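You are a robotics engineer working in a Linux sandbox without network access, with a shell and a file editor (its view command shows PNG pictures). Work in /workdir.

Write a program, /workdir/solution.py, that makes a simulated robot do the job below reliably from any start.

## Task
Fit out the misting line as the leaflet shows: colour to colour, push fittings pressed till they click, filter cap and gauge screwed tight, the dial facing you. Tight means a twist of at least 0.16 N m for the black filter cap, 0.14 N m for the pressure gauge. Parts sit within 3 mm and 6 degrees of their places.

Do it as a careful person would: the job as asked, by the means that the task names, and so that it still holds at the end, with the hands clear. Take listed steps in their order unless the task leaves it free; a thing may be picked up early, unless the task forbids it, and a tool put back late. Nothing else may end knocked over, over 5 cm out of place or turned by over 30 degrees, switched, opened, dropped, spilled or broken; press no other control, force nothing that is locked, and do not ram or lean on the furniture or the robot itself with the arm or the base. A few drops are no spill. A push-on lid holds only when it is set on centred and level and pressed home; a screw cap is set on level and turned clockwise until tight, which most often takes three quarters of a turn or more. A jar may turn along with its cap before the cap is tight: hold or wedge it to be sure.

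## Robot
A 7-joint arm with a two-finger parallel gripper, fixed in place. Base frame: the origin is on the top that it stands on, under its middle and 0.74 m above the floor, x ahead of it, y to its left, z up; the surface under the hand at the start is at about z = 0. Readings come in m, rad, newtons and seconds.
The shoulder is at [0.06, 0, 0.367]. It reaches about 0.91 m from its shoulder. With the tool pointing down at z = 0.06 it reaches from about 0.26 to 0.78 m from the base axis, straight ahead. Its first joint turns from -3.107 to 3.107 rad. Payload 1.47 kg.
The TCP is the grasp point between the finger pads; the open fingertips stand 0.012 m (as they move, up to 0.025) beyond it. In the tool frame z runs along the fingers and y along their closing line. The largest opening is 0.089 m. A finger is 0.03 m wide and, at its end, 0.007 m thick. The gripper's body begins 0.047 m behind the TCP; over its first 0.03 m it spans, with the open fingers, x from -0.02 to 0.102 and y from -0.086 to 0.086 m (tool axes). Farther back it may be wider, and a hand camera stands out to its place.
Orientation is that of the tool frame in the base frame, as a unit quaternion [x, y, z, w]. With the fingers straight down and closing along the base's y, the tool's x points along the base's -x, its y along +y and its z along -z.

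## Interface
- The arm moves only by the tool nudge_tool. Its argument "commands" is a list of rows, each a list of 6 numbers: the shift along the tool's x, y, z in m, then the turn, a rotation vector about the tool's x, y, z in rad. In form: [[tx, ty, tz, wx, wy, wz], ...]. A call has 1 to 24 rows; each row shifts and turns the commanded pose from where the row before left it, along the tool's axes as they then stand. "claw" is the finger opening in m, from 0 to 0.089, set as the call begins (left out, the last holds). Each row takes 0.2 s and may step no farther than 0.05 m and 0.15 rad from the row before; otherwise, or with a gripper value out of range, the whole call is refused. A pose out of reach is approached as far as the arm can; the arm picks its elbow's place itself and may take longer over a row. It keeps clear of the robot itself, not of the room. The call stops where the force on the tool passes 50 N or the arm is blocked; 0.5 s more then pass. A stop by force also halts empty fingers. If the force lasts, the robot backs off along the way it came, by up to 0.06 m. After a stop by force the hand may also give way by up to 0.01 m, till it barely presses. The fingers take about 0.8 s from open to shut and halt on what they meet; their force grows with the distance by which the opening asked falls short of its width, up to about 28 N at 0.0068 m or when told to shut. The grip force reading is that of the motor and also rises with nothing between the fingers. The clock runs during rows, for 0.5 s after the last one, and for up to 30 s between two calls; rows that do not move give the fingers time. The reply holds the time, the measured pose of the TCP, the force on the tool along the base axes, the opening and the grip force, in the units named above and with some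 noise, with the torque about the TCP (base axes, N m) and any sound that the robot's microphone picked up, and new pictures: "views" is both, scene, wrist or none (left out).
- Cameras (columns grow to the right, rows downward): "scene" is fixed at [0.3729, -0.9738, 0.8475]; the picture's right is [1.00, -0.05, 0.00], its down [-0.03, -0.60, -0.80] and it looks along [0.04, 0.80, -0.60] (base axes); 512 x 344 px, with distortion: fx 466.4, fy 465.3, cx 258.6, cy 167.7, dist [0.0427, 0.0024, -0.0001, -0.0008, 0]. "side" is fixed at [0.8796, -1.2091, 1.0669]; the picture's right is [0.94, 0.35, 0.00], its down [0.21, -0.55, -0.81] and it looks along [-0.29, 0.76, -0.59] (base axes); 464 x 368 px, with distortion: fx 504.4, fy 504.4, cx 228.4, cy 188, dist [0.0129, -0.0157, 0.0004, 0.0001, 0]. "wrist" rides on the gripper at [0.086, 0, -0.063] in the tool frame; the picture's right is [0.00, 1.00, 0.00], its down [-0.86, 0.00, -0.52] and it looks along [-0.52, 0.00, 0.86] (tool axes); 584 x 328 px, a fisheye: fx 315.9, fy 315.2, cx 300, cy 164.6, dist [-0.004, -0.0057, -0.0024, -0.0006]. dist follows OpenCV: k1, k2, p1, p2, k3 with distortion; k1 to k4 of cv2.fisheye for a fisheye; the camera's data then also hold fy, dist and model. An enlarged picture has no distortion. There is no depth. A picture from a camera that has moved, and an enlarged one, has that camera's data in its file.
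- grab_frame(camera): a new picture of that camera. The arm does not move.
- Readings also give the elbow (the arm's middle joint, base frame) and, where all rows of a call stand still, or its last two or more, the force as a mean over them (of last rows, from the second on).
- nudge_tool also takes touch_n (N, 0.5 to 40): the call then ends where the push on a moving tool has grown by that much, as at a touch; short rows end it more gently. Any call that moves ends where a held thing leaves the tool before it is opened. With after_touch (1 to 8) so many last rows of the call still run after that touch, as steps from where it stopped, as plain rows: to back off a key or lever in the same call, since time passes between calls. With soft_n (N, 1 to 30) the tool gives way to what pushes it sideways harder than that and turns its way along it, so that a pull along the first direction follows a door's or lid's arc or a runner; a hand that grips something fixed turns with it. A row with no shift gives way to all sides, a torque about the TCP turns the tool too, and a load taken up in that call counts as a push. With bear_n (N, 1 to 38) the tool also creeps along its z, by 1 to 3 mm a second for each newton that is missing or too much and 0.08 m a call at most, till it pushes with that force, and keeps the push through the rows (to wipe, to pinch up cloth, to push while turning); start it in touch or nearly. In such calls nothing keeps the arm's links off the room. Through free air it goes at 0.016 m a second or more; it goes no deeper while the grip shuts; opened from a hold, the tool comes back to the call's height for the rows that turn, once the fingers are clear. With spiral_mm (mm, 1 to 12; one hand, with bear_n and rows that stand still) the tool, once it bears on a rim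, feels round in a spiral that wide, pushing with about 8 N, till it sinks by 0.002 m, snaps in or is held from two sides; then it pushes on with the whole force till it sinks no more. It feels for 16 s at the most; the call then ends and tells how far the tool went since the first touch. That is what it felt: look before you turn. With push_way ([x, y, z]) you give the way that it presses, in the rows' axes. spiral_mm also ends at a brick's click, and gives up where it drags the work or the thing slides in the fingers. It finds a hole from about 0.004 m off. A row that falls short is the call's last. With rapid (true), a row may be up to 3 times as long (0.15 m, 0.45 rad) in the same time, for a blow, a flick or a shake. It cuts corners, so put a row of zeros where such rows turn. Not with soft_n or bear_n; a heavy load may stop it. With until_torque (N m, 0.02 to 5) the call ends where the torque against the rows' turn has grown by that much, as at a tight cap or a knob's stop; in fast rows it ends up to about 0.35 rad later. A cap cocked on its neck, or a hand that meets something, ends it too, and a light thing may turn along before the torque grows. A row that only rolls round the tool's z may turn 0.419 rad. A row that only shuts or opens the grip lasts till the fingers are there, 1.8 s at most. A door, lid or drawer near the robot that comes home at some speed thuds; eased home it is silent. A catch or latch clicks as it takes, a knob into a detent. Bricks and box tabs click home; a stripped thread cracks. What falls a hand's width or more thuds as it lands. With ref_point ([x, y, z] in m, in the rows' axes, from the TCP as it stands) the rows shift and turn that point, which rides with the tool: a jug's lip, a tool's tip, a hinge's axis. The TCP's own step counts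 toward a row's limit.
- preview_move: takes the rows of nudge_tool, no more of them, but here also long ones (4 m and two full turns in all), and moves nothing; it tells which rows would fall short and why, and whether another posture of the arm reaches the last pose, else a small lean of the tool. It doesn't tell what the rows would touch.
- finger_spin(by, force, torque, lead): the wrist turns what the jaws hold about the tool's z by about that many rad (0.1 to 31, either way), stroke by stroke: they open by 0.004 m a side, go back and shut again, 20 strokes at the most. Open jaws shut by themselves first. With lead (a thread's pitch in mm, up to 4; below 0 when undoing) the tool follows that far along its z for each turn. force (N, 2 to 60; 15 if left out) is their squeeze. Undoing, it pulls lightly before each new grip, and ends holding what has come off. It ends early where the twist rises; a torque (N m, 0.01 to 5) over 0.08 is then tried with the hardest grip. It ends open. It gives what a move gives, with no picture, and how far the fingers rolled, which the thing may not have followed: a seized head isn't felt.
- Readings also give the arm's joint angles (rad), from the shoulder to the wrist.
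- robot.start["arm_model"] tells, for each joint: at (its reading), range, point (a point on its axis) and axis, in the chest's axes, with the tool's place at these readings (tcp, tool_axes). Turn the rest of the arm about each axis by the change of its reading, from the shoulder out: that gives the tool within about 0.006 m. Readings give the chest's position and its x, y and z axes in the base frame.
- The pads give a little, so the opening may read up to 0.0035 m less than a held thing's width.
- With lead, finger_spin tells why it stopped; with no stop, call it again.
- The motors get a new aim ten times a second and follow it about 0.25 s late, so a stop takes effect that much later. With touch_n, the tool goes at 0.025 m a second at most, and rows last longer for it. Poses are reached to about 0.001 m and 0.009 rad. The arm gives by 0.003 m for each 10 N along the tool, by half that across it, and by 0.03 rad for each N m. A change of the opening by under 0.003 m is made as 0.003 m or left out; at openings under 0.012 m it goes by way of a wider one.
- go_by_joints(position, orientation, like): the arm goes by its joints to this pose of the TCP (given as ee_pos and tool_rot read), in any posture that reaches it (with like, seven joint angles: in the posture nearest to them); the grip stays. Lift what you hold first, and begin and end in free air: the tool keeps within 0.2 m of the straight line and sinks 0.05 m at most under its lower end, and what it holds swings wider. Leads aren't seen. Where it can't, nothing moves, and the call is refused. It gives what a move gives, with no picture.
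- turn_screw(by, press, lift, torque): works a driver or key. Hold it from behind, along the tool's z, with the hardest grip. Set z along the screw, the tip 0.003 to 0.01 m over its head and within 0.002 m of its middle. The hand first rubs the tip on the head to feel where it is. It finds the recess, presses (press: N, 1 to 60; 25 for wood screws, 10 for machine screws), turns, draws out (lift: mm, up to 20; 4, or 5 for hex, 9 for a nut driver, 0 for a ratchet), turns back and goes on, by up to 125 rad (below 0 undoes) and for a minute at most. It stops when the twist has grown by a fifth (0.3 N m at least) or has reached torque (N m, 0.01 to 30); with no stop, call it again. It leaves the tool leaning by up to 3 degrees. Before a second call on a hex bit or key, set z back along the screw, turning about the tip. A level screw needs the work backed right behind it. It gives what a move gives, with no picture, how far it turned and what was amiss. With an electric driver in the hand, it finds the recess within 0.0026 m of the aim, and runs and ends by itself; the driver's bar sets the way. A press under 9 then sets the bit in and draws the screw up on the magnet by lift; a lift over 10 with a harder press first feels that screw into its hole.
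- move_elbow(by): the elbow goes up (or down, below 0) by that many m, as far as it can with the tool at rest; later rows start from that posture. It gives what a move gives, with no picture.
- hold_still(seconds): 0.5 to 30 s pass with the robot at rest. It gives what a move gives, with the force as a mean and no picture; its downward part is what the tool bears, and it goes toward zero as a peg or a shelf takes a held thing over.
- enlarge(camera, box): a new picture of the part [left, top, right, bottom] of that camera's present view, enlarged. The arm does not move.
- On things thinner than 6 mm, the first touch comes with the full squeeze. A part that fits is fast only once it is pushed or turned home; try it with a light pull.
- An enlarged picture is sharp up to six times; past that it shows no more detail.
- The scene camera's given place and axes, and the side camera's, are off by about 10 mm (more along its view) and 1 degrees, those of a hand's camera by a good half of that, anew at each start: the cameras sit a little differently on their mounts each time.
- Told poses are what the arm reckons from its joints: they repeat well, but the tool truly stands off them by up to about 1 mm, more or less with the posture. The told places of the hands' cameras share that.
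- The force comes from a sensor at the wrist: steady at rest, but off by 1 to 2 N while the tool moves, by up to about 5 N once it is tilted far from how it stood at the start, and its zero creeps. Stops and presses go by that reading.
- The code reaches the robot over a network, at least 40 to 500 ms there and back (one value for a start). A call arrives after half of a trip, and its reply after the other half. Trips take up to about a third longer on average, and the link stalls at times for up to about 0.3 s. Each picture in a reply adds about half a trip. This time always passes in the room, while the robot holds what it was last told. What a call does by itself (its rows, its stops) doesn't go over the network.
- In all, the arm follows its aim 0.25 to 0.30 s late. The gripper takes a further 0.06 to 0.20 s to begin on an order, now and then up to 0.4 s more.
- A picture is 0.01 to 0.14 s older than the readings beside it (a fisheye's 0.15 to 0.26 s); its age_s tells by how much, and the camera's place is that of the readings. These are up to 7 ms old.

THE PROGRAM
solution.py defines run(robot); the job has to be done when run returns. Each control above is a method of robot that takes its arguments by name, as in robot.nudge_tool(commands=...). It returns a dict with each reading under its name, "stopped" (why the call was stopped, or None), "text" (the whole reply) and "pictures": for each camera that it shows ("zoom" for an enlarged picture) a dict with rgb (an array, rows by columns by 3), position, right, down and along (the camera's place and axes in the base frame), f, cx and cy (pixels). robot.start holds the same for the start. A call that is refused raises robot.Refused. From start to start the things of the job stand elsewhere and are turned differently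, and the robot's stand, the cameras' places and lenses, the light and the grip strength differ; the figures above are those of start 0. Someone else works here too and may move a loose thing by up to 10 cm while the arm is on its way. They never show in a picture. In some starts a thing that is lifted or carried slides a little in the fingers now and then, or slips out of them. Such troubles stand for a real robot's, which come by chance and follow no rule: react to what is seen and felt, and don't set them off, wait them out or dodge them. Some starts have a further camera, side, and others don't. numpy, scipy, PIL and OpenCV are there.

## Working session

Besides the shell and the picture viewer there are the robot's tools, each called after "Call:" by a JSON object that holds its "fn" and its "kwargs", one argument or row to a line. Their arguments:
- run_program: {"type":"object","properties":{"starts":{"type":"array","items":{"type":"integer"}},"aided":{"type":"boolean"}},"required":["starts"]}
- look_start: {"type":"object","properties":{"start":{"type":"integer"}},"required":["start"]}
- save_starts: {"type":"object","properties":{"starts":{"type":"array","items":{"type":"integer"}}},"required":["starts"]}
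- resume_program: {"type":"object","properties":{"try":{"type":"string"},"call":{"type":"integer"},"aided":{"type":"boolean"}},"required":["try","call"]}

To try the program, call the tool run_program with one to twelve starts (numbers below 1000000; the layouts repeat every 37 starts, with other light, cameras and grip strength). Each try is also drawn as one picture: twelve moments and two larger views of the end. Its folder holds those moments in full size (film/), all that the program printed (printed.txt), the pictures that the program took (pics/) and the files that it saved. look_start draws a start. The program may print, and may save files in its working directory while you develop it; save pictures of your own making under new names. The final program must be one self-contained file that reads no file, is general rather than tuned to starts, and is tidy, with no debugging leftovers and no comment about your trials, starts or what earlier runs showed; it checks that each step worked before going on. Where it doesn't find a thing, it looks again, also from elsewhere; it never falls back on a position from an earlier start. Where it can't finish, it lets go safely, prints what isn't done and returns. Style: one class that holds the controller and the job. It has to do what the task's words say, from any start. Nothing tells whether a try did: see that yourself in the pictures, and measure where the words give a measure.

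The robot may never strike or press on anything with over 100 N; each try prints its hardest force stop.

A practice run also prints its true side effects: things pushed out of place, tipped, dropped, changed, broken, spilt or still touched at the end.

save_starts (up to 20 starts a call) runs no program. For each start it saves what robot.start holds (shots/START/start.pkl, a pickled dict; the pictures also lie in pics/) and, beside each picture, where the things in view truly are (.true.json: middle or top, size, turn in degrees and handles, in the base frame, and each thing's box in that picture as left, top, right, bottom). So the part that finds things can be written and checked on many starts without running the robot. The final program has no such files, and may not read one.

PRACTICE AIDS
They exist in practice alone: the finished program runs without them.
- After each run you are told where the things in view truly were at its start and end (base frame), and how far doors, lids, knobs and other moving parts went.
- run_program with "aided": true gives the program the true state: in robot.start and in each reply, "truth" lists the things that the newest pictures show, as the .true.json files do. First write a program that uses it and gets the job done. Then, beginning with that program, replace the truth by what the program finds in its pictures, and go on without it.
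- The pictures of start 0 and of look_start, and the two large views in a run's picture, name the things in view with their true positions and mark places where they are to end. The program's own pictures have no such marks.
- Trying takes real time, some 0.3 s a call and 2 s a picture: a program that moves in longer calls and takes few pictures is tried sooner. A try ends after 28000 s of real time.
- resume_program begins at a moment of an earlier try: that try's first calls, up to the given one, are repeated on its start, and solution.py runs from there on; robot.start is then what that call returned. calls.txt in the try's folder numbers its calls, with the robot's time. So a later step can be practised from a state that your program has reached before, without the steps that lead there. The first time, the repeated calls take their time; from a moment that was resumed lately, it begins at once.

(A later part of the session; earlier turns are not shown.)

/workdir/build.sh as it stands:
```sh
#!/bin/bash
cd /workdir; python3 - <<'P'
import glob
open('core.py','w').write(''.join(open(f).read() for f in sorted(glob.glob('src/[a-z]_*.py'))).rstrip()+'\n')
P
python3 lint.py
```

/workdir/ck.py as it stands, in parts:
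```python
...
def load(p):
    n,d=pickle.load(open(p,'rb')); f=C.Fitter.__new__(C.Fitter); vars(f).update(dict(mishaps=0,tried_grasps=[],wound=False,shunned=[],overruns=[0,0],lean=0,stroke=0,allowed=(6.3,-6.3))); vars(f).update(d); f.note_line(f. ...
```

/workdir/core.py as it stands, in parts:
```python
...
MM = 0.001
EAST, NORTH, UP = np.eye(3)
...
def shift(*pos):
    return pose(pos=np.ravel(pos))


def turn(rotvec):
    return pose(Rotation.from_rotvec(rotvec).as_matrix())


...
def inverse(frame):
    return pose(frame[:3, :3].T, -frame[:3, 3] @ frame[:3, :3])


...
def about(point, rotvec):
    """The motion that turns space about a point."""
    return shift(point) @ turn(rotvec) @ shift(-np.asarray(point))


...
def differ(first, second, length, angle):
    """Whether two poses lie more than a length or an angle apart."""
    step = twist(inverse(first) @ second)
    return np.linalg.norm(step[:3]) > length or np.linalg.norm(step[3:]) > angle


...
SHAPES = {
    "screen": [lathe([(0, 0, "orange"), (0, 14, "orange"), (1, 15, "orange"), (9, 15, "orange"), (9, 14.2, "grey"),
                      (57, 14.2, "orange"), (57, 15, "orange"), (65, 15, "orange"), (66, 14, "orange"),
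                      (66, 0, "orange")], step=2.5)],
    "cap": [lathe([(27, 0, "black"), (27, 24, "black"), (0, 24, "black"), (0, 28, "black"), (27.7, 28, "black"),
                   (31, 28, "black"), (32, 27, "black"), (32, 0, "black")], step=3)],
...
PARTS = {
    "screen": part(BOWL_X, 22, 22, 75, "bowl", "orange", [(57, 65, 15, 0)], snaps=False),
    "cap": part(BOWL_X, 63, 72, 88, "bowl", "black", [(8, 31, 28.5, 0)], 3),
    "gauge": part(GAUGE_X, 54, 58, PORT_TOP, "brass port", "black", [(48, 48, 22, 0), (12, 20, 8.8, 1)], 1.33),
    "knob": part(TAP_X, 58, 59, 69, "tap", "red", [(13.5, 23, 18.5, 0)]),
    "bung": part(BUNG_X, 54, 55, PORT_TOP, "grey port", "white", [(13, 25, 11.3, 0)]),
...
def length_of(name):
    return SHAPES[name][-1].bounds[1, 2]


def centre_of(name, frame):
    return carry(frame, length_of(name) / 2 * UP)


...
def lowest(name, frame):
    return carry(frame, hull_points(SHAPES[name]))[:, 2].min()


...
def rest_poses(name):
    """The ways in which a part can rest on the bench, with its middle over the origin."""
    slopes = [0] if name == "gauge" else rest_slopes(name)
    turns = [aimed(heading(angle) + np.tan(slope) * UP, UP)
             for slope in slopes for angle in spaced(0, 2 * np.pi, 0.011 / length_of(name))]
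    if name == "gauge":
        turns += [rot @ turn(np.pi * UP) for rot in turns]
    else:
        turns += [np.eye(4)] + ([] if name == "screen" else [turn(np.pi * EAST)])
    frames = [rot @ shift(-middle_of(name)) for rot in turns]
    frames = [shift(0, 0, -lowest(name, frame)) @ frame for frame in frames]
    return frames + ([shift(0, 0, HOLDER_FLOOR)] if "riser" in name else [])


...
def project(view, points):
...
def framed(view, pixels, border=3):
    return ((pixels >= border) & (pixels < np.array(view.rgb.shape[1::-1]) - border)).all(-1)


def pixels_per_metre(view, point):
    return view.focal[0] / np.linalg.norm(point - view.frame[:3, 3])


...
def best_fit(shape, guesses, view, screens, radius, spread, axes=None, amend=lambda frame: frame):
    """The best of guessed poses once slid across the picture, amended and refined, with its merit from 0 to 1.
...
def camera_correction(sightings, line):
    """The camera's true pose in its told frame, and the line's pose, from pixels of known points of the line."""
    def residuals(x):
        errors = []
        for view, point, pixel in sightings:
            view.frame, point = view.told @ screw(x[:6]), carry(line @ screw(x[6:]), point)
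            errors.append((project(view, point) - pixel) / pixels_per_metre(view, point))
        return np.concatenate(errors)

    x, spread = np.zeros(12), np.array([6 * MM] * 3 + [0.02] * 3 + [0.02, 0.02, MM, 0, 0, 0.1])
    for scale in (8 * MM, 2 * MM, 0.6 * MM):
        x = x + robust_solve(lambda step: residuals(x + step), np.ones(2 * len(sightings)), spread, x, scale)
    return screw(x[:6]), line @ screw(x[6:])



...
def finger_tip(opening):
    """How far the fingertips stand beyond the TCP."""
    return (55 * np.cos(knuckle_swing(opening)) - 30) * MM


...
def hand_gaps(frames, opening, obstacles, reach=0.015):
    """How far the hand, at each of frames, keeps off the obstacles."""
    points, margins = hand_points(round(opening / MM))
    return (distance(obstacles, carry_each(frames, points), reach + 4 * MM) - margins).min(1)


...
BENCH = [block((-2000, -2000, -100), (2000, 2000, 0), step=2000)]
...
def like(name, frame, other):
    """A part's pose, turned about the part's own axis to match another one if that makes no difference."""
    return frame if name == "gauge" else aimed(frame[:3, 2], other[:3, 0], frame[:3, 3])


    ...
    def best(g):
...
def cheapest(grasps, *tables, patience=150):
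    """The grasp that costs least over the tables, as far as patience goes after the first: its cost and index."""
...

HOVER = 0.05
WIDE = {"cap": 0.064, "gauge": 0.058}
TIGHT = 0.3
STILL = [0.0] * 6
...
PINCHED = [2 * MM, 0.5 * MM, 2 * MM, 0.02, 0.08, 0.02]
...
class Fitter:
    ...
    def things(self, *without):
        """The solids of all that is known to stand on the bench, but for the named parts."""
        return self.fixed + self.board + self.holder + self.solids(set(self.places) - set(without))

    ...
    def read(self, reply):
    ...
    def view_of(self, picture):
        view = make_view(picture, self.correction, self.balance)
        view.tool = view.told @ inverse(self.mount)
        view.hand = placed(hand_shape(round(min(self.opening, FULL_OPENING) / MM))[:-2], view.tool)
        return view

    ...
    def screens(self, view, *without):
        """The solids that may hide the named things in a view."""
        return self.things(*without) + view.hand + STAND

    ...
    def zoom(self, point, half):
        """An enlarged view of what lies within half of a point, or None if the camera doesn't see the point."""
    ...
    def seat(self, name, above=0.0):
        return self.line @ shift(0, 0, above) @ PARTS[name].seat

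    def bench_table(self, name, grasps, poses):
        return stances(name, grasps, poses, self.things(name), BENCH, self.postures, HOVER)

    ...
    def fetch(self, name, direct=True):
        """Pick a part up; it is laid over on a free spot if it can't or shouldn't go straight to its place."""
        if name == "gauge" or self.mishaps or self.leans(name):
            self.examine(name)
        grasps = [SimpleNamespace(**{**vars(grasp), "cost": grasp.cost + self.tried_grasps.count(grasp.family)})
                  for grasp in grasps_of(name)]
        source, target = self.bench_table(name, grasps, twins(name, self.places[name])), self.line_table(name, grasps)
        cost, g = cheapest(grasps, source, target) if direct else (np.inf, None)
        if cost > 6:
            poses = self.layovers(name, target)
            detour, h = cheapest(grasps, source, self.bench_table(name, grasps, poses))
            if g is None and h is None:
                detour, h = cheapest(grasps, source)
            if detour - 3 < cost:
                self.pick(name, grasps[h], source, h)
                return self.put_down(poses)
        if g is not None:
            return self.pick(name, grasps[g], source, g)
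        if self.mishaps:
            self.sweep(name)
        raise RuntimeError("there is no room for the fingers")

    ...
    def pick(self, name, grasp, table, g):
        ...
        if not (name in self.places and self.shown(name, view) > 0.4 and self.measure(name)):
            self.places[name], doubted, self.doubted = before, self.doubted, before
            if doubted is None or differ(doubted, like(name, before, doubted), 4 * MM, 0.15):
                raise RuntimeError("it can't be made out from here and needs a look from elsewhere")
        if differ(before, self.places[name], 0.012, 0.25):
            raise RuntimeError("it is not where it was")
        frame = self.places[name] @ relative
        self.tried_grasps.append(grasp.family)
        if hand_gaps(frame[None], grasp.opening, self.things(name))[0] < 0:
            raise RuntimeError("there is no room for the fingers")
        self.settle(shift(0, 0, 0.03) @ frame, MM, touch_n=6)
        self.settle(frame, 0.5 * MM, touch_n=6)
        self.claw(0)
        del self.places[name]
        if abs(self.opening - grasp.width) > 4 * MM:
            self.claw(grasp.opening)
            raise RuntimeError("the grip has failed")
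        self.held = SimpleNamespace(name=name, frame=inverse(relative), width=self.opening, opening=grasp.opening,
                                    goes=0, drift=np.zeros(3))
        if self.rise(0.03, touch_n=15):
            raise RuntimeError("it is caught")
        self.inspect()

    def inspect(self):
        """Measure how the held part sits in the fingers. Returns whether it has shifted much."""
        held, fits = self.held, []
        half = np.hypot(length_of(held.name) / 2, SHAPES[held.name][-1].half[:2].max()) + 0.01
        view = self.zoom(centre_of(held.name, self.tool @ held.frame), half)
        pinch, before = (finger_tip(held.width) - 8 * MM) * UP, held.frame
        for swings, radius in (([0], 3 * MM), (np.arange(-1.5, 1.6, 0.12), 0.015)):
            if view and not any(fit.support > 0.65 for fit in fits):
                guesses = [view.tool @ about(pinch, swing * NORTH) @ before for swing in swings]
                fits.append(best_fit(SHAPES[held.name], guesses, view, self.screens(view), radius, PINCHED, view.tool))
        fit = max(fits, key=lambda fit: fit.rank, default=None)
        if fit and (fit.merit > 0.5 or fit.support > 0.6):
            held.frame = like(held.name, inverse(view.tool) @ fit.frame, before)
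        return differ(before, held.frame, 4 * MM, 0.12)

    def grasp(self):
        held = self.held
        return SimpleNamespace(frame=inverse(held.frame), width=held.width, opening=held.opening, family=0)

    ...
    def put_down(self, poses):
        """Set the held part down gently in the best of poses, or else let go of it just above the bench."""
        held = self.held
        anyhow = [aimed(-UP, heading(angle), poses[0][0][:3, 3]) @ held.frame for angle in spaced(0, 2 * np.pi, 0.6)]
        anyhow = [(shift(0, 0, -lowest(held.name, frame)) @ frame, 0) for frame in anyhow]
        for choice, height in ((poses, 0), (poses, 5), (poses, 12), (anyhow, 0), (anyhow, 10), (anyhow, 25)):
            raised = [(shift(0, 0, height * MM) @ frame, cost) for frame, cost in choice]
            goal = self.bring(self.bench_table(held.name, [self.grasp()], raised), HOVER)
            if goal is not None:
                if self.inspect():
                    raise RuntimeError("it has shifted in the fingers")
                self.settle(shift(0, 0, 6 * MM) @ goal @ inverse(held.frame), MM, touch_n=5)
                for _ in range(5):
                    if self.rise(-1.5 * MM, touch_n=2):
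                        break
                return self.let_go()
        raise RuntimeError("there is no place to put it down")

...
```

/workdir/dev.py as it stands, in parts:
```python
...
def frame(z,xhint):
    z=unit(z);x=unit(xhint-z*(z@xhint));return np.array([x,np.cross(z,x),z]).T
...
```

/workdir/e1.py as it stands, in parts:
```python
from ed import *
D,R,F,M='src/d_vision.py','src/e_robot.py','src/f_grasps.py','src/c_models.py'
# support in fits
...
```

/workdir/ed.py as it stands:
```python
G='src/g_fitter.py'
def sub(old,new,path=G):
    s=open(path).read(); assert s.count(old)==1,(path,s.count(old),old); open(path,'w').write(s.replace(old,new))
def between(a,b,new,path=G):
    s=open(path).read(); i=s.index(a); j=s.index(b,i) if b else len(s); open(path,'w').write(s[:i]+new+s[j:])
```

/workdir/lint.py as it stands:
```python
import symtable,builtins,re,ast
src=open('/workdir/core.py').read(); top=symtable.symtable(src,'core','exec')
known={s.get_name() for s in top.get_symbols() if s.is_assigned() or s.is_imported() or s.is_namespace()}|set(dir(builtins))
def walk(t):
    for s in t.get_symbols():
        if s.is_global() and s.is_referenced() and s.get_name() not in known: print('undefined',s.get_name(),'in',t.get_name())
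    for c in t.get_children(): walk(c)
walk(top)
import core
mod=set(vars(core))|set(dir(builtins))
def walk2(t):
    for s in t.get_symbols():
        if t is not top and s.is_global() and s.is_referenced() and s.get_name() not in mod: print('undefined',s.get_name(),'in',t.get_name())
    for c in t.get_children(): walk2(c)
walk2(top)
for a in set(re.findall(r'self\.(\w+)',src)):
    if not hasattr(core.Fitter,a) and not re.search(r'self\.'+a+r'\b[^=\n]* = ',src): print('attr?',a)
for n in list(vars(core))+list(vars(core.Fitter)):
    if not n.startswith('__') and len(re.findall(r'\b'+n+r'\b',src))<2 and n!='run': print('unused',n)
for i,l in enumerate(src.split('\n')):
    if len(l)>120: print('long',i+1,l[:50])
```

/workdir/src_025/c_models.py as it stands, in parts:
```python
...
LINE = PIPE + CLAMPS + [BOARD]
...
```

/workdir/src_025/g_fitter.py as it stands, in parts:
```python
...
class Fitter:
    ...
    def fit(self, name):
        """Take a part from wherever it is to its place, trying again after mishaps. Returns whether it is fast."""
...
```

```bash
cd /workdir && sed -n '/> fit bung/,/> fasten bung/p' runs/043_start759/log.txt | grep "HELD\|^! set_in\|fit bung\|> pick\|> put_down" | sed -E "s/ +/ /g; s/(\.[0-9][0-9])[0-9]+/\1/g; s/\(x[^>]*-> //" | cut -c1-110 | sed -n 1,34p; ls runs/043_start759/*_bung.jpg | xargs -n1 basename | head -22 | tr '\n' ' '; grep -l "riser: it is not where\|riser: the grip has" runs/*/printed.txt
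```

```text
> fit bung
> pick bung
 fit bung m0.00 s0.00 [264.5 -57.7 -0. ] [-0. -0. 1.]
 fit bung m0.34 s0.24 [257.6 -57.4 5.2] [-0.84 0.37 0.38]
 fit bung m0.36 s0.25 [246. -23.4 11. ] [ 0.09 -0.99 -0. ]
 fit bung m0.38 s0.24 [253.3 -50.3 -0. ] [-0.00 -0.00 1. ]
 fit bung m0.93 s0.88 [247.5 -48.8 26. ] [ 0.00 -0.00 -1. ]
 fit bung m0.82 s0.90 [247.4 -48.9 26. ] [ 0.00 -0.00 -1. ]
> pick bung
 fit bung m0.97 s0.94 [247.1 -48.7 26. ] [ 0.00 0. -1. ]
 fit bung m0.81 s0.87 [246.7 -49. 55.7] [ 0.00 -0.00 -1. ]
HELD bung (x-0.8 d10.7) (x-0.8 d-1.3) moved 0.8 mm 0.00 rad down [-0. 0.01 1. ] op 0.02
> put_down
 fit bung m0.51 s0.85 [ 449.8 -340.2 75.7] [ 0.00 -0.00 -1. ]
HELD bung (x-0.9 d10.6) (x-0.9 d-1.4) moved 0.1 mm 0.00 rad down [-0. 0. 1.] op 0.02
 fit bung m0.90 s0.90 [ 451.1 -342.3 25.7] [ 0. -0.00 -1. ]
 fit bung m0.96 s0.92 [ 450.8 -342.1 25.7] [ 0. -0.00 -1. ]
> pick bung
 fit bung m0.94 s0.90 [ 450.9 -342.2 25.8] [ 0.00 0. -1. ]
 fit bung m0.91 s0.91 [ 450.8 -342.5 55.4] [ 0.00 0.00 -1. ]
HELD bung (x8.9 d10.1) (x11.9 d-1.5) moved 0.5 mm 0.01 rad down [0.25 0.01 0.97] op 0.02
> put_down
 fit bung m0.86 s0.92 [ 454.7 -345.8 76.9] [ 0.16 -0.18 -0.96]
HELD bung (x8.9 d10.0) (x11.9 d-1.6) moved 0.1 mm 0.00 rad down [0. 0. 1.] op 0.02
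 fit bung m0.71 s0.59 [ 458.5 -351.3 27.7] [ 0.15 -0.18 -0.96]
 fit bung m0.94 s0.90 [ 459.2 -352.1 26. ] [ 0.00 0.00 -1. ]
 fit bung m0.92 s0.91 [ 458.6 -351.3 25.9] [ 0.00 -0.00 -1. ]
> pick bung
 fit bung m0.95 s0.92 [ 459.2 -351.1 24.7] [ 0.00 -0.00 -1. ]
 fit bung m0.79 s0.86 [ 459.3 -350.7 55.6] [ 0.00 -0.00 -1. ]
HELD bung (x-9.6 d9.7) (x-12.6 d-2.0) moved 1.0 mm 0.01 rad down [-0.25 0. 0.97] op 0.02
> put_down
 fit bung m0.60 s0.84 [ 456.3 -338.1 77.5] [ 0.21 0.13 -0.96]
HELD bung (x-9.6 d9.6) (x-12.7 d-2.0) moved 0.1 mm 0.00 rad down [ 0. -0. 1.] op 0.02
fit_0052_053_bung.jpg fit_0536_104_bung.jpg fit_0542_105_bung.jpg fit_0542_106_bung.jpg fit_0551_107_bung.jpg fit_0560_108_bung.jpg fit_0566_109_bung.jpg fit_0573_110_bung.jpg fit_0585_111_bung.jpg fit_0591_112_bung.jpg fit_0597_113_bung.jpg fit_0604_114_bung.jpg fit_0608_115_bung.jpg fit_0620_116_bung.jpg fit_0620_117_bung.jpg fit_0626_118_bung.jpg fit_0632_119_bung.jpg fit_0639_120_bung.jpg fit_0643_121_bung.jpg fit_0655_122_bung.jpg fit_0655_123_bung.jpg fit_0661_124_bung.jpg xargs: basename: terminated by signal 13
```

```bash
cd /workdir && python3 - <<'P'
from ed import *
sub("[0.02, 0.02, MM, 0, 0, 0.1]","[0.02, 0.02, 0, 0, 0, 0.1]",'src/d_vision.py')
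sub('''        fit = max(fits, key=lambda fit: fit.rank, default=None)
        if fit and (fit.merit''','''        fit = max(fits, key=lambda fit: fit.support + 0.12 * (fit is fits[0]), default=None)
        if fit and (fit.merit''')
sub('''    else:
        turns += [np.eye(4)] + ([] if name == "screen" else [turn(np.pi * EAST)])''','''    elif "riser" not in name:
        turns += [np.eye(4)] + ([] if name == "screen" else [turn(np.pi * EAST)])''','src/c_models.py')
sub("hand_gaps(frame[None], grasp.opening, self.things(name))[0] < 0","hand_gaps(frame[None], grasp.opening, self.things(name) + BENCH)[0] < 0")
sub('''            detour, h = cheapest(grasps, source, self.bench_table(name, grasps, poses))
            if g is None and h is None:
                detour, h = cheapest(grasps, source)
''','''            for height in RELEASES:
                detour, h = cheapest(grasps, source, self.bench_table(name, grasps, poses, height))
                if g is not None or h is not None:
                    break
            else:
                detour, h = cheapest(grasps, source)
''')
sub('''    def bench_table(self, name, grasps, poses):
''','''    def bench_table(self, name, grasps, poses, height=0.0):
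        poses = [(shift(0, 0, height) @ frame, cost) for frame, cost in poses]
''')
sub('''        for choice, height in ((poses, 0), (poses, 5), (poses, 12), (anyhow, 0), (anyhow, 10), (anyhow, 25)):
            raised = [(shift(0, 0, height * MM) @ frame, cost) for frame, cost in choice]
            goal = self.bring(self.bench_table(held.name, [self.grasp()], raised), HOVER)
''','''        for choice, height in itertools.product((poses, anyhow), RELEASES + (25 * MM,)):
            goal = self.bring(self.bench_table(held.name, [self.grasp()], choice, height), HOVER)
''')
sub("HOVER = 0.05\n","HOVER = 0.05\nRELEASES = (0, 5 * MM, 10 * MM, 17 * MM)  # how high over the bench a part may be let go, to turn it over\n")
P
./build.sh; cat > t35.py <<'P'
import sys,time,ck,numpy as np,core as C
from core import *
f=ck.load(sys.argv[1]); base=dict(f.places)
class Done(Exception): pass
f.examine=lambda n:None
def pick(name,grasp,table,g):
    p=table.best(g)[1]; fr=table.frames[g,p]
    f.held=SimpleNamespace(name=name,frame=inverse(fr)@f.places[name],width=grasp.width,opening=grasp.opening); del f.places[name]
    print('   pick lean %.0f'%np.degrees(np.arccos(-fr[2,2])),end='')
f.pick=pick
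def bring(table,hover):
    p=table.best(0)[1]
    if p is not None:
        goal=table.frames[0,p]@f.held.frame; n=f.held.name
        print(' put lean %.0f axis z %.2f drop %.0f;'%(np.degrees(np.arccos(-table.frames[0,p][2,2])),goal[2,2],1000*lowest(n,goal)),end='')
        f.places[n]=shift(0,0,-lowest(n,goal))@goal; f.held=None; raise Done
f.bring=bring
for name in sys.argv[2:]:
    kinds={}
    for r in rest_poses(name): kinds.setdefault(round(r[2,2],1),r)
    for k,r in kinds.items():
        f.places=dict(base); f.held=None
        for o in itertools.takewhile(lambda o:o!=name,PARTS): f.places[o]=f.seat(o)@turn(np.pi/2*UP)
        f.places[name]=shift(centre_of(name,base[name])*[1,1,0])@r; t=time.time(); print(name,k,end=':')
        for i in range(4):
            try: f.fetch(name); print(' LINE',end=''); break
            except Done: pass
            except RuntimeError as e: print(e,end=''); break
        print('  %.0fs'%(time.time()-t),flush=True)
P
python3 t35.py runs/043_start759/ck_screen.pkl bung knob cap > t35a.txt 2>&1 & python3 t35.py runs/043_start759/ck_screen.pkl "green nozzle" "yellow valve" "yellow riser" screen > t35b.txt 2>&1; wait; cat t35a.txt t35b.txt
```

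```text
bung 0.0:   pick lean 0 put lean 23 axis z 0.38 drop 0;   pick lean 37 LINE  18s
bung 0.4:   pick lean 15 LINE  3s
bung 1.0:   pick lean 0 LINE  4s
/workdir/t35.py:15: RuntimeWarning: invalid value encountered in arccos
  print(' put lean %.0f axis z %.2f drop %.0f;'%(np.degrees(np.arccos(-table.frames[0,p][2,2])),goal[2,2],1000*lowest(n,goal)),end='')
bung -1.0:   pick lean 60 put lean nan axis z -0.50 drop -0;   pick lean 45 put lean nan axis z 0.26 drop -0;   pick lean 45 LINE  24s
knob 0.0:   pick lean 30 LINE  10s
knob 0.5:   pick lean 32 LINE  9s
knob 1.0:   pick lean 15 LINE  2s
knob -1.0:   pick lean 60 put lean 0 axis z -0.50 drop -0;   pick lean 45 put lean nan axis z 0.26 drop 0;   pick lean 45 LINE  34s
cap 0.0:   pick lean 30 LINE  2s
cap 1.0:   pick lean 30 LINE  2s
cap -1.0:   pick lean 30 put lean 60 axis z 0.00 drop 0;   pick lean 30 LINE  9s
green nozzle 0.0:   pick lean 0 LINE  3s
green nozzle -0.1:   pick lean 6 LINE  2s
green nozzle 1.0:   pick lean 0 LINE  2s
green nozzle -1.0:   pick lean 45 put lean 42 axis z -0.10 drop 5;   pick lean 6 LINE  10s
yellow valve 0.0:   pick lean 30 LINE  2s
yellow valve -0.7:   pick lean 27 put lean 25 axis z 0.18 drop -0;   pick lean 35 LINE  9s
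yellow valve 0.2:   pick lean 20 LINE  2s
yellow valve 1.0:   pick lean 0 LINE  2s
yellow valve -1.0:   pick lean 30 put lean 21 axis z -0.67 drop 5;   pick lean 57 LINE  9s
yellow riser 0.0:there is no room for the fingers  5s
yellow riser 1.0:   pick lean 0 LINE  1s
screen 0.0:   pick lean 15 LINE  2s
screen 1.0:   pick lean 30 LINE  2s
```

```bash
cd /workdir && python3 - <<'P'
from ed import *
sub('''        self.held = SimpleNamespace(name=name, frame=inverse(relative), width=self.opening, opening=grasp.opening,
                                    goes=0, drift=np.zeros(3))''','''        self.held = SimpleNamespace(name=name, frame=like(name, inverse(relative), inverse(grasp.frame)),
                                    width=self.opening, opening=grasp.opening, goes=0, drift=np.zeros(3))''')
sub("frame=inverse(fr)@f.places[name]","frame=like(name,inverse(fr)@f.places[name],inverse(grasp.frame))",'t35.py')
sub("shift(centre_of(name,base[name])*[1,1,0])","shift(centre_of(name,base['blue valve' if 'riser' in name else name])*[1,1,0]+[0,-.06*('riser' in name),0])",'t35.py')
P
./build.sh; python3 -W ignore t35.py runs/043_start759/ck_screen.pkl bung knob > t35a.txt 2>&1 & python3 -W ignore t35.py runs/043_start759/ck_screen.pkl "green nozzle" "yellow valve" "yellow riser" "blue riser" > t35b.txt 2>&1; wait; cat t35a.txt t35b.txt | grep "put\|riser\|room"; python3 gy.py 43 748 | awk 'NF>4{print $1,$2,$3,$4,$5,$NF}';  python3 gy.py 43 749 | awk 'NF>4{print $1,$2,$3,$4,$5,$NF}';  python3 gy.py 43 759 | awk 'NF>4{print $1,$2,$3,$4,$5,$NF}'; for s in 748 749 759; do python3 lv.py 43 $s "> push 7" 11 0 "> face_dial" | grep "#" | cut -c1-100 | sed -E 's/,j: .*\}/}/; s/^#[0-9]+ n //' | head -9; echo; done
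```

```text
bung 0.0:   pick lean 0 put lean 23 axis z 0.38 drop 0;   pick lean 37 LINE  17s
bung -1.0:   pick lean 60 put lean 30 axis z 0.00 drop 10;   pick lean 60 LINE  15s
knob -1.0:   pick lean 60 put lean 30 axis z 0.00 drop 0;   pick lean 45 LINE  18s
green nozzle -1.0:   pick lean 45 put lean 39 axis z -0.10 drop -0;   pick lean 6 LINE  9s
yellow valve -0.7:   pick lean 27 put lean 25 axis z 0.18 drop -0;   pick lean 35 LINE  9s
yellow valve -1.0:   pick lean 30 put lean 18 axis z -0.67 drop 0;   pick lean 57 LINE  9s
yellow riser 0.0:   pick lean 30 LINE  1s
yellow riser 1.0:   pick lean 0 LINE  1s
blue riser 0.0:   pick lean 30 LINE  1s
blue riser 1.0:   pick lean 0 LINE  1s
GO1 entry -90: 90:0.05(tilt 0.0) 1098:0.68
GO2 entry 90: 90:0.02(tilt 0.1) 1082:0.40
GO1 entry 90: 90:-0.01(tilt 0.1) 1108:0.38
GO2 entry -90: 90:0.04(tilt 0.6) 1082:0.51
GO1 entry -90: 91:0.02(tilt 0.1) 1084:0.73
{t2,[0,0,12]} [352.2 48.1 120.1] F [0.0,0.0,-0.1] op17.9 STOP
{[0,0.1,1]} [351.8 48. 120.1] F [0.89,0.87,1.89] op17.9
{[0,-0.1,1]} [352.  48. 120.1] F [-1.28,0.13,5.82] op17.9
{[-0.2,0.3,1]} [352.  48. 120.1] F [-0.91,0.76,7.78] op17.9
{[still]} [352.  47.9 120.1] F [-0.87,0.71,7.73] op17.9
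{[0,0,-1]} [352.  47.9 120.1] F [0.24,0.95,4.81] op17.9
{until_torque: 0.1,[0,0,0.3,0,0,1571],j: [-0.05,-0.07,0.23,2.87,0.05,0.34,2.48],allow: [0.52,
{claw: 0.05,[still]} [351.1 48.1 119.3] F [0.36,0.22,-0.12] op58.4
{[0,0,0,0,0,-3143]} [351.2 48.2

{t2,[0,0,12]} [281.1 119. 120.8] F [-0.2,-0.6,0.2] op18. STOP
{[0,0,1]} [281.2 119.1 120.8] F [-0.92,-0.87,2.89] op18.
{[-0.1,0.1,1]} [281.3 119.1 120.8] F [-2.2,-1.52,6.35] op18.
{[still]} [281.3 119.1 120.8] F [-2.11,-1.52,6.28] op18.
{[-0.1,0.2,-0.7]} [281.3 119. 120.8] F [-1.15,-0.96,3.3] op18.
{until_torque: 0.1,[0,0,0.3,0,0,1571],j: [0.08,-0.23,0.52,3.01,0.34,0.35,2.62],allow: [0.52,-
{claw: 0.05,[still]} [281.2 118.9 118.8] F [0.59,-0.6,-0.74] op57.9
{[0,0,0,0,0,-3142]} [280.9 11

{t2,[0,0.1,12]} [387.9 -59.9 123.8] F [2.1,0.7,-2.0] op18. STOP
{[-0.1,0.1,1]} [387.8 -59.9 123.9] F [2.61,1.03,-1.27] op18.
{[0,0,1]} [387.8 -59.9 123.4] F [2.59,1.27,0.09] op18.
{[-0.1,-0.1,1]} [388. -60. 121.7] F [3.57,1.53,-0.69] op18.
{[0,-0.2,1]} [389. -59.4 121.3] F [4.58,2.25,-0.73] op18.
{[0,-0.4,1]} [389. -59.4 121.3] F [4.25,2.03,0.69] op18.
{[0,-0.3,1]} [389. -59.4 121.2] F [0.09,2.12,7.22] op18.
{[still]} [389. -59.4 121.2] F [-0.07,2.07,7.36] op18.
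{[-0.4,0.3,-1]} [389. -59.4 121.3] F [2.97,2.31,3.61] op18.
```

```bash
cd /workdir && python3 lv.py 43 759 "> fit bung" 16 | cut -c1-120 | tail -9; sed -n '/> fit knob/,/> fasten knob/p' runs/043_start756/log.txt | grep "HELD\|^! set_in\|^! pick\|fit knob\|fit tap\|out of reach.*}\|= in\|> pick\|> put_down" | sed -E "s/ +/ /g; s/(\.[0-9][0-9])[0-9]+/\1/g; s/'sum': //; s/'allow.*\]\} \[/} [/; s/F \[.*op//" | cut -c1-175 | head -32
```

```text
#531 J [420. -94.1 170. ] F [-0.5,0.8,-0.4] op36.8
#532 J [ 351.2 -129.3 137.9] F [-0.5,0.4,0.0] op36.8
#533 J [264.8 -57.2 128.1] F [-0.1,0.6,-0.1] op36.8
#534 n {[0.5,-0.2,40.2]} [264.6 -57.6 88.2] F [0.0,0.1,-0.1] op36.8
fit bung m0.00 s0.00 [264.5 -57.7 -0. ] [-0. -0. 1.]
fit bung m0.34 s0.24 [257.6 -57.4  5.2] [-0.84 0.37 0.38]
> identify
fit bung m0.36 s0.25 [246. -23.4 11. ] [ 0.09 -0.99 -0.  ]
! pick it cant be made out from here and needs a look from elsewhere
> fit knob
> pick knob
 fit knob m0.94 s0.93 [310.6 732.8 -0.2] [-0.00 -0.00 1. ]
 #448 t892 nudge {'touch_n': 6, [-7.7, 0.2, 29.6, 0.0, 0.0, 0.0], 'j': [1.17, 1.59, 0.51, 0.36, -0.64, 0.99, 0.34], } [312.7 735. 46.7]  0.05 {'out of reach, approached as far
! pick a pose is out of reach
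> pick knob
 fit knob m0.94 s0.90 [311. 733.4 -0.2] [-0.00 0.00 1. ]
 #461 t919 nudge {'touch_n': 6, [8.0, 0.3, 29.4, 0.0, 0.0, 0.0], 'j': [1.15, 1.58, 0.55, 0.38, -0.68, 0.98, -2.79], } [313.5 735.6 46.8]  0.05 {'out of reach, approached as fa
 #462 t920 nudge {'touch_n': 6, [2.7, 1.1, 15.7, 0.0, 0.0, 0.0], 'j': [1.17, 1.54, 0.34, 0.46, -0.47, 0.91, -2.82], } [314.2 734.3 39.7]  0.05 {'out of reach, approached as fa
 #463 t922 nudge {'touch_n': 6, [0.0, 2.4, 9.1, 0.0, 0.0, 0.0], 'j': [1.17, 1.55, 0.34, 0.44, -0.47, 0.91, -2.82], } [314.1 734.2 37.5]  0.05 {'out of reach, approached as far
! pick a pose is out of reach
> pick knob
 fit knob m0.97 s0.95 [310.7 733.1 -0.2] [0.00 0.00 1. ]
 fit knob m0.84 s0.85 [311.1 732.5 30.3] [-0.00 0.00 1. ]
HELD knob (x6.4 d4.0) (x1.6 d12.2) -> (x6.2 d4.0) (x1.4 d12.2) moved 0.2 mm 0.00 rad down [0.5 0. 0.87] op 0.03
 fit tap m0.69 s0.71 [282.7 500.5 0.4] [0. 0. 1.]
 fit tap m0.68 s0.71 [282.8 500.5 0.3] [0. 0. 1.]
 fit knob m0.74 s0.82 [282.4 500.9 86.4] [-0.00 -0.00 1. ]
HELD knob (x6.2 d4.0) (x1.4 d12.2) -> (x6.3 d4.0) (x1.5 d12.2) moved 0.2 mm 0.00 rad down [ 0.5 -0. 0.87] op 0.03
 fit knob m0.70 s0.77 [282.6 500.5 80.9] [-0.00 -0.00 1. ]
HELD knob (x6.3 d4.0) (x1.5 d12.2) -> (x6.2 d4.0) (x1.4 d12.2) moved 0.1 mm 0.00 rad down [0.5 0. 0.87] op 0.03
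= in 2.8 knob 7
= in 9.8 knob 19
 fit knob m0.00 s0.00 [283. 500.3 59.1] [-0.00 -0.00 1. ]
 fit knob m0.35 s0.61 [277.5 507.9 62.9] [ 0. -0.41 0.91 ]
HELD knob (x6.2 d4.0) (x1.4 d12.2) -> (x6.7 d7.2) (x-1.0 d12.8) moved 10.1 mm 0.42 rad down [ 0.5 -0. 0.87] op 0.03
! set_in it doesn't go in
> put_down
 fit knob m0.56 s0.37 [362.5 -0.2 61.1] [-0.27 -0.87 0.40]
 fit knob m0.86 s0.86 [361.6 -9. 53.4] [-0.21 -0.57 0.78]
HELD knob (x6.7 d7.2) (x-1.0 d12.8) -> (x6.3 d4.1) (x1.6 d12.3) moved 10.0 mm 0.42 rad down [-0.14 -0.06 0.99] op 0.03
! set_in it has shifted in the fingers
```

```bash
cd /workdir && python3 - <<'P'
from ed import *
between('    def inspect(self):','    def grasp(self):','''    def inspect(self):
        """Measure how the held part sits in the fingers. Returns whether it has clearly shifted much."""
        def fit_near(swings, radius):
            guesses = [view.tool @ about(pinch, swing * NORTH) @ before for swing in swings]
            return best_fit(SHAPES[name], guesses, view, self.screens(view), radius, PINCHED, view.tool)

        name, before, pinch = self.held.name, self.held.frame, (finger_tip(self.held.width) - 8 * MM) * UP
        half = np.hypot(length_of(name) / 2, SHAPES[name][-1].half[:2].max()) + 0.01
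        view = self.zoom(centre_of(name, self.tool @ before), half)
        if view:
            fit = fit_near([0], 3 * MM)
            if fit.support < 0.65:
                rival = fit_near(np.arange(-1.5, 1.6, 0.12), 0.015)
                fit = rival if rival.merit > 0.5 and rival.support > max(0.6, fit.support + 0.12) else fit
            if fit.merit > 0.5 or fit.support > 0.6:
                self.held.frame = like(name, inverse(view.tool) @ fit.frame, before)
        return differ(before, self.held.frame, 4 * MM, 0.12)

''')
P
./build.sh; ls runs/043_start756/*_knob.jpg | xargs -n1 basename | tr '\n' ' '; python3 - <<'P'
import glob,json,cv2,numpy as np,sys
sys.path.insert(0,'/workdir'); import rp, core as C, ck
f=ck.load('/workdir/runs/043_start759/ck_screen.pkl'); f.opening=.05; out=[]
for p in sorted(glob.glob('/workdir/runs/043_start759/pics/*_wrist.png'),key=lambda p:int(p.split('/')[-1].split('_')[0])):
    n=int(p.split('/')[-1].split('_')[0])
    if n<55 or n>640: continue
    v=f.view_of(rp.pic(p)); q=C.project(v,np.array([.257,-.053,.013]))
    if C.framed(v,q,15):
        r=int(.05*C.pixels_per_metre(v,np.array([.257,-.053,.013]))); im=cv2.resize(cv2.getRectSubPix(cv2.imread(p),(2*r,2*r),tuple(map(float,q))),(200,200)); cv2.putText(im,str(n),(5,20),0,.6,(0,0,255),2); out.append(im)
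k=[p for p in sorted(glob.glob('/workdir/runs/043_start756/*_knob.jpg'))]
L=open('/workdir/runs/043_start756/log.txt').read(); import re
n=int(re.findall(r'#(\d+) enlarge',L[:L.index('fit knob m0.00')])[-1])
out=out[-5:]+[cv2.resize(cv2.imread(glob.glob('/workdir/runs/043_start756/fit_%04d_*'%n)[0]),(200,200))]
cv2.imwrite('/workdir/v/m.png',np.hstack(out))
P
grep "CHECKPOINT" runs/043_start759/log.txt | head -7 | tr '\n' ' '
```

```text
fit_0050_050_knob.jpg fit_0446_100_knob.jpg fit_0459_101_knob.jpg fit_0469_102_knob.jpg fit_0474_103_knob.jpg fit_0487_106_knob.jpg fit_0489_107_knob.jpg fit_0512_108_knob.jpg fit_0519_109_knob.jpg fit_0519_110_knob.jpg fit_0524_111_knob.jpg fit_0540_112_knob.jpg fit_0545_113_knob.jpg fit_0552_114_knob.jpg fit_0557_115_knob.jpg fit_0567_118_knob.jpg fit_0569_119_knob.jpg CHECKPOINT aside 65 CHECKPOINT screen 65 CHECKPOINT cap 121 CHECKPOINT gauge 246 CHECKPOINT knob 461 CHECKPOINT bung 527 CHECKPOINT blue riser 1248 
```

View /workdir/v/m.png

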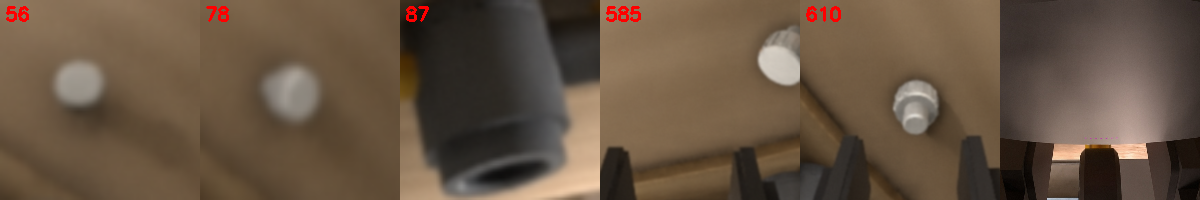

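```bash
cd /workdir && ./build.sh && wc -l core.py && cat solution.py && cat sm.py | head -60
```

```text
2116 core.py
import sys; sys.path.insert(0,'/workdir')
from devrun import *
def run(robot): full(robot)
"""summary of a run: sm.py run [starts]"""
import sys,glob,re
for p in sorted(glob.glob('/workdir/runs/%s_start*/log.txt'%sys.argv[1].zfill(3))):
    s=p.split('start')[1].split('/')[0]
    if len(sys.argv)>2 and s not in sys.argv[2:]: continue
    out=[];last=None;cur=''
    for l in open(p):
        l=l.strip()
        if l.startswith('> fit '): cur=l[6:]; ev=[]; out.append((cur,ev))
        elif not out: continue
        elif l.startswith('! '):
            m=l.split(' ',2)[2]
            if m!=last: ev.append('!'+m[:28])
            last=m; continue
        elif re.match(r'> (pick|put_down|sweep|search|loosen|found_on_base)',l): ev.append(l.split()[1][:4])
        elif 'spiral_mm' in l: ev.append('spi')
        elif re.match('> push (19|27)',l): ev.append('p'+l[7:9])
        elif 'thud' in l: ev.append('THUD')
        elif 'crack' in l: ev.append('CRACK')
        elif l.startswith('RESULT') and 'False' in l: ev.append('FAILED')
        if l.startswith('>'): last=None
    print(s,'; '.join('%s: %s'%(c,' '.join(e)) for c,e in out if e not in(['pick'],[])))
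```

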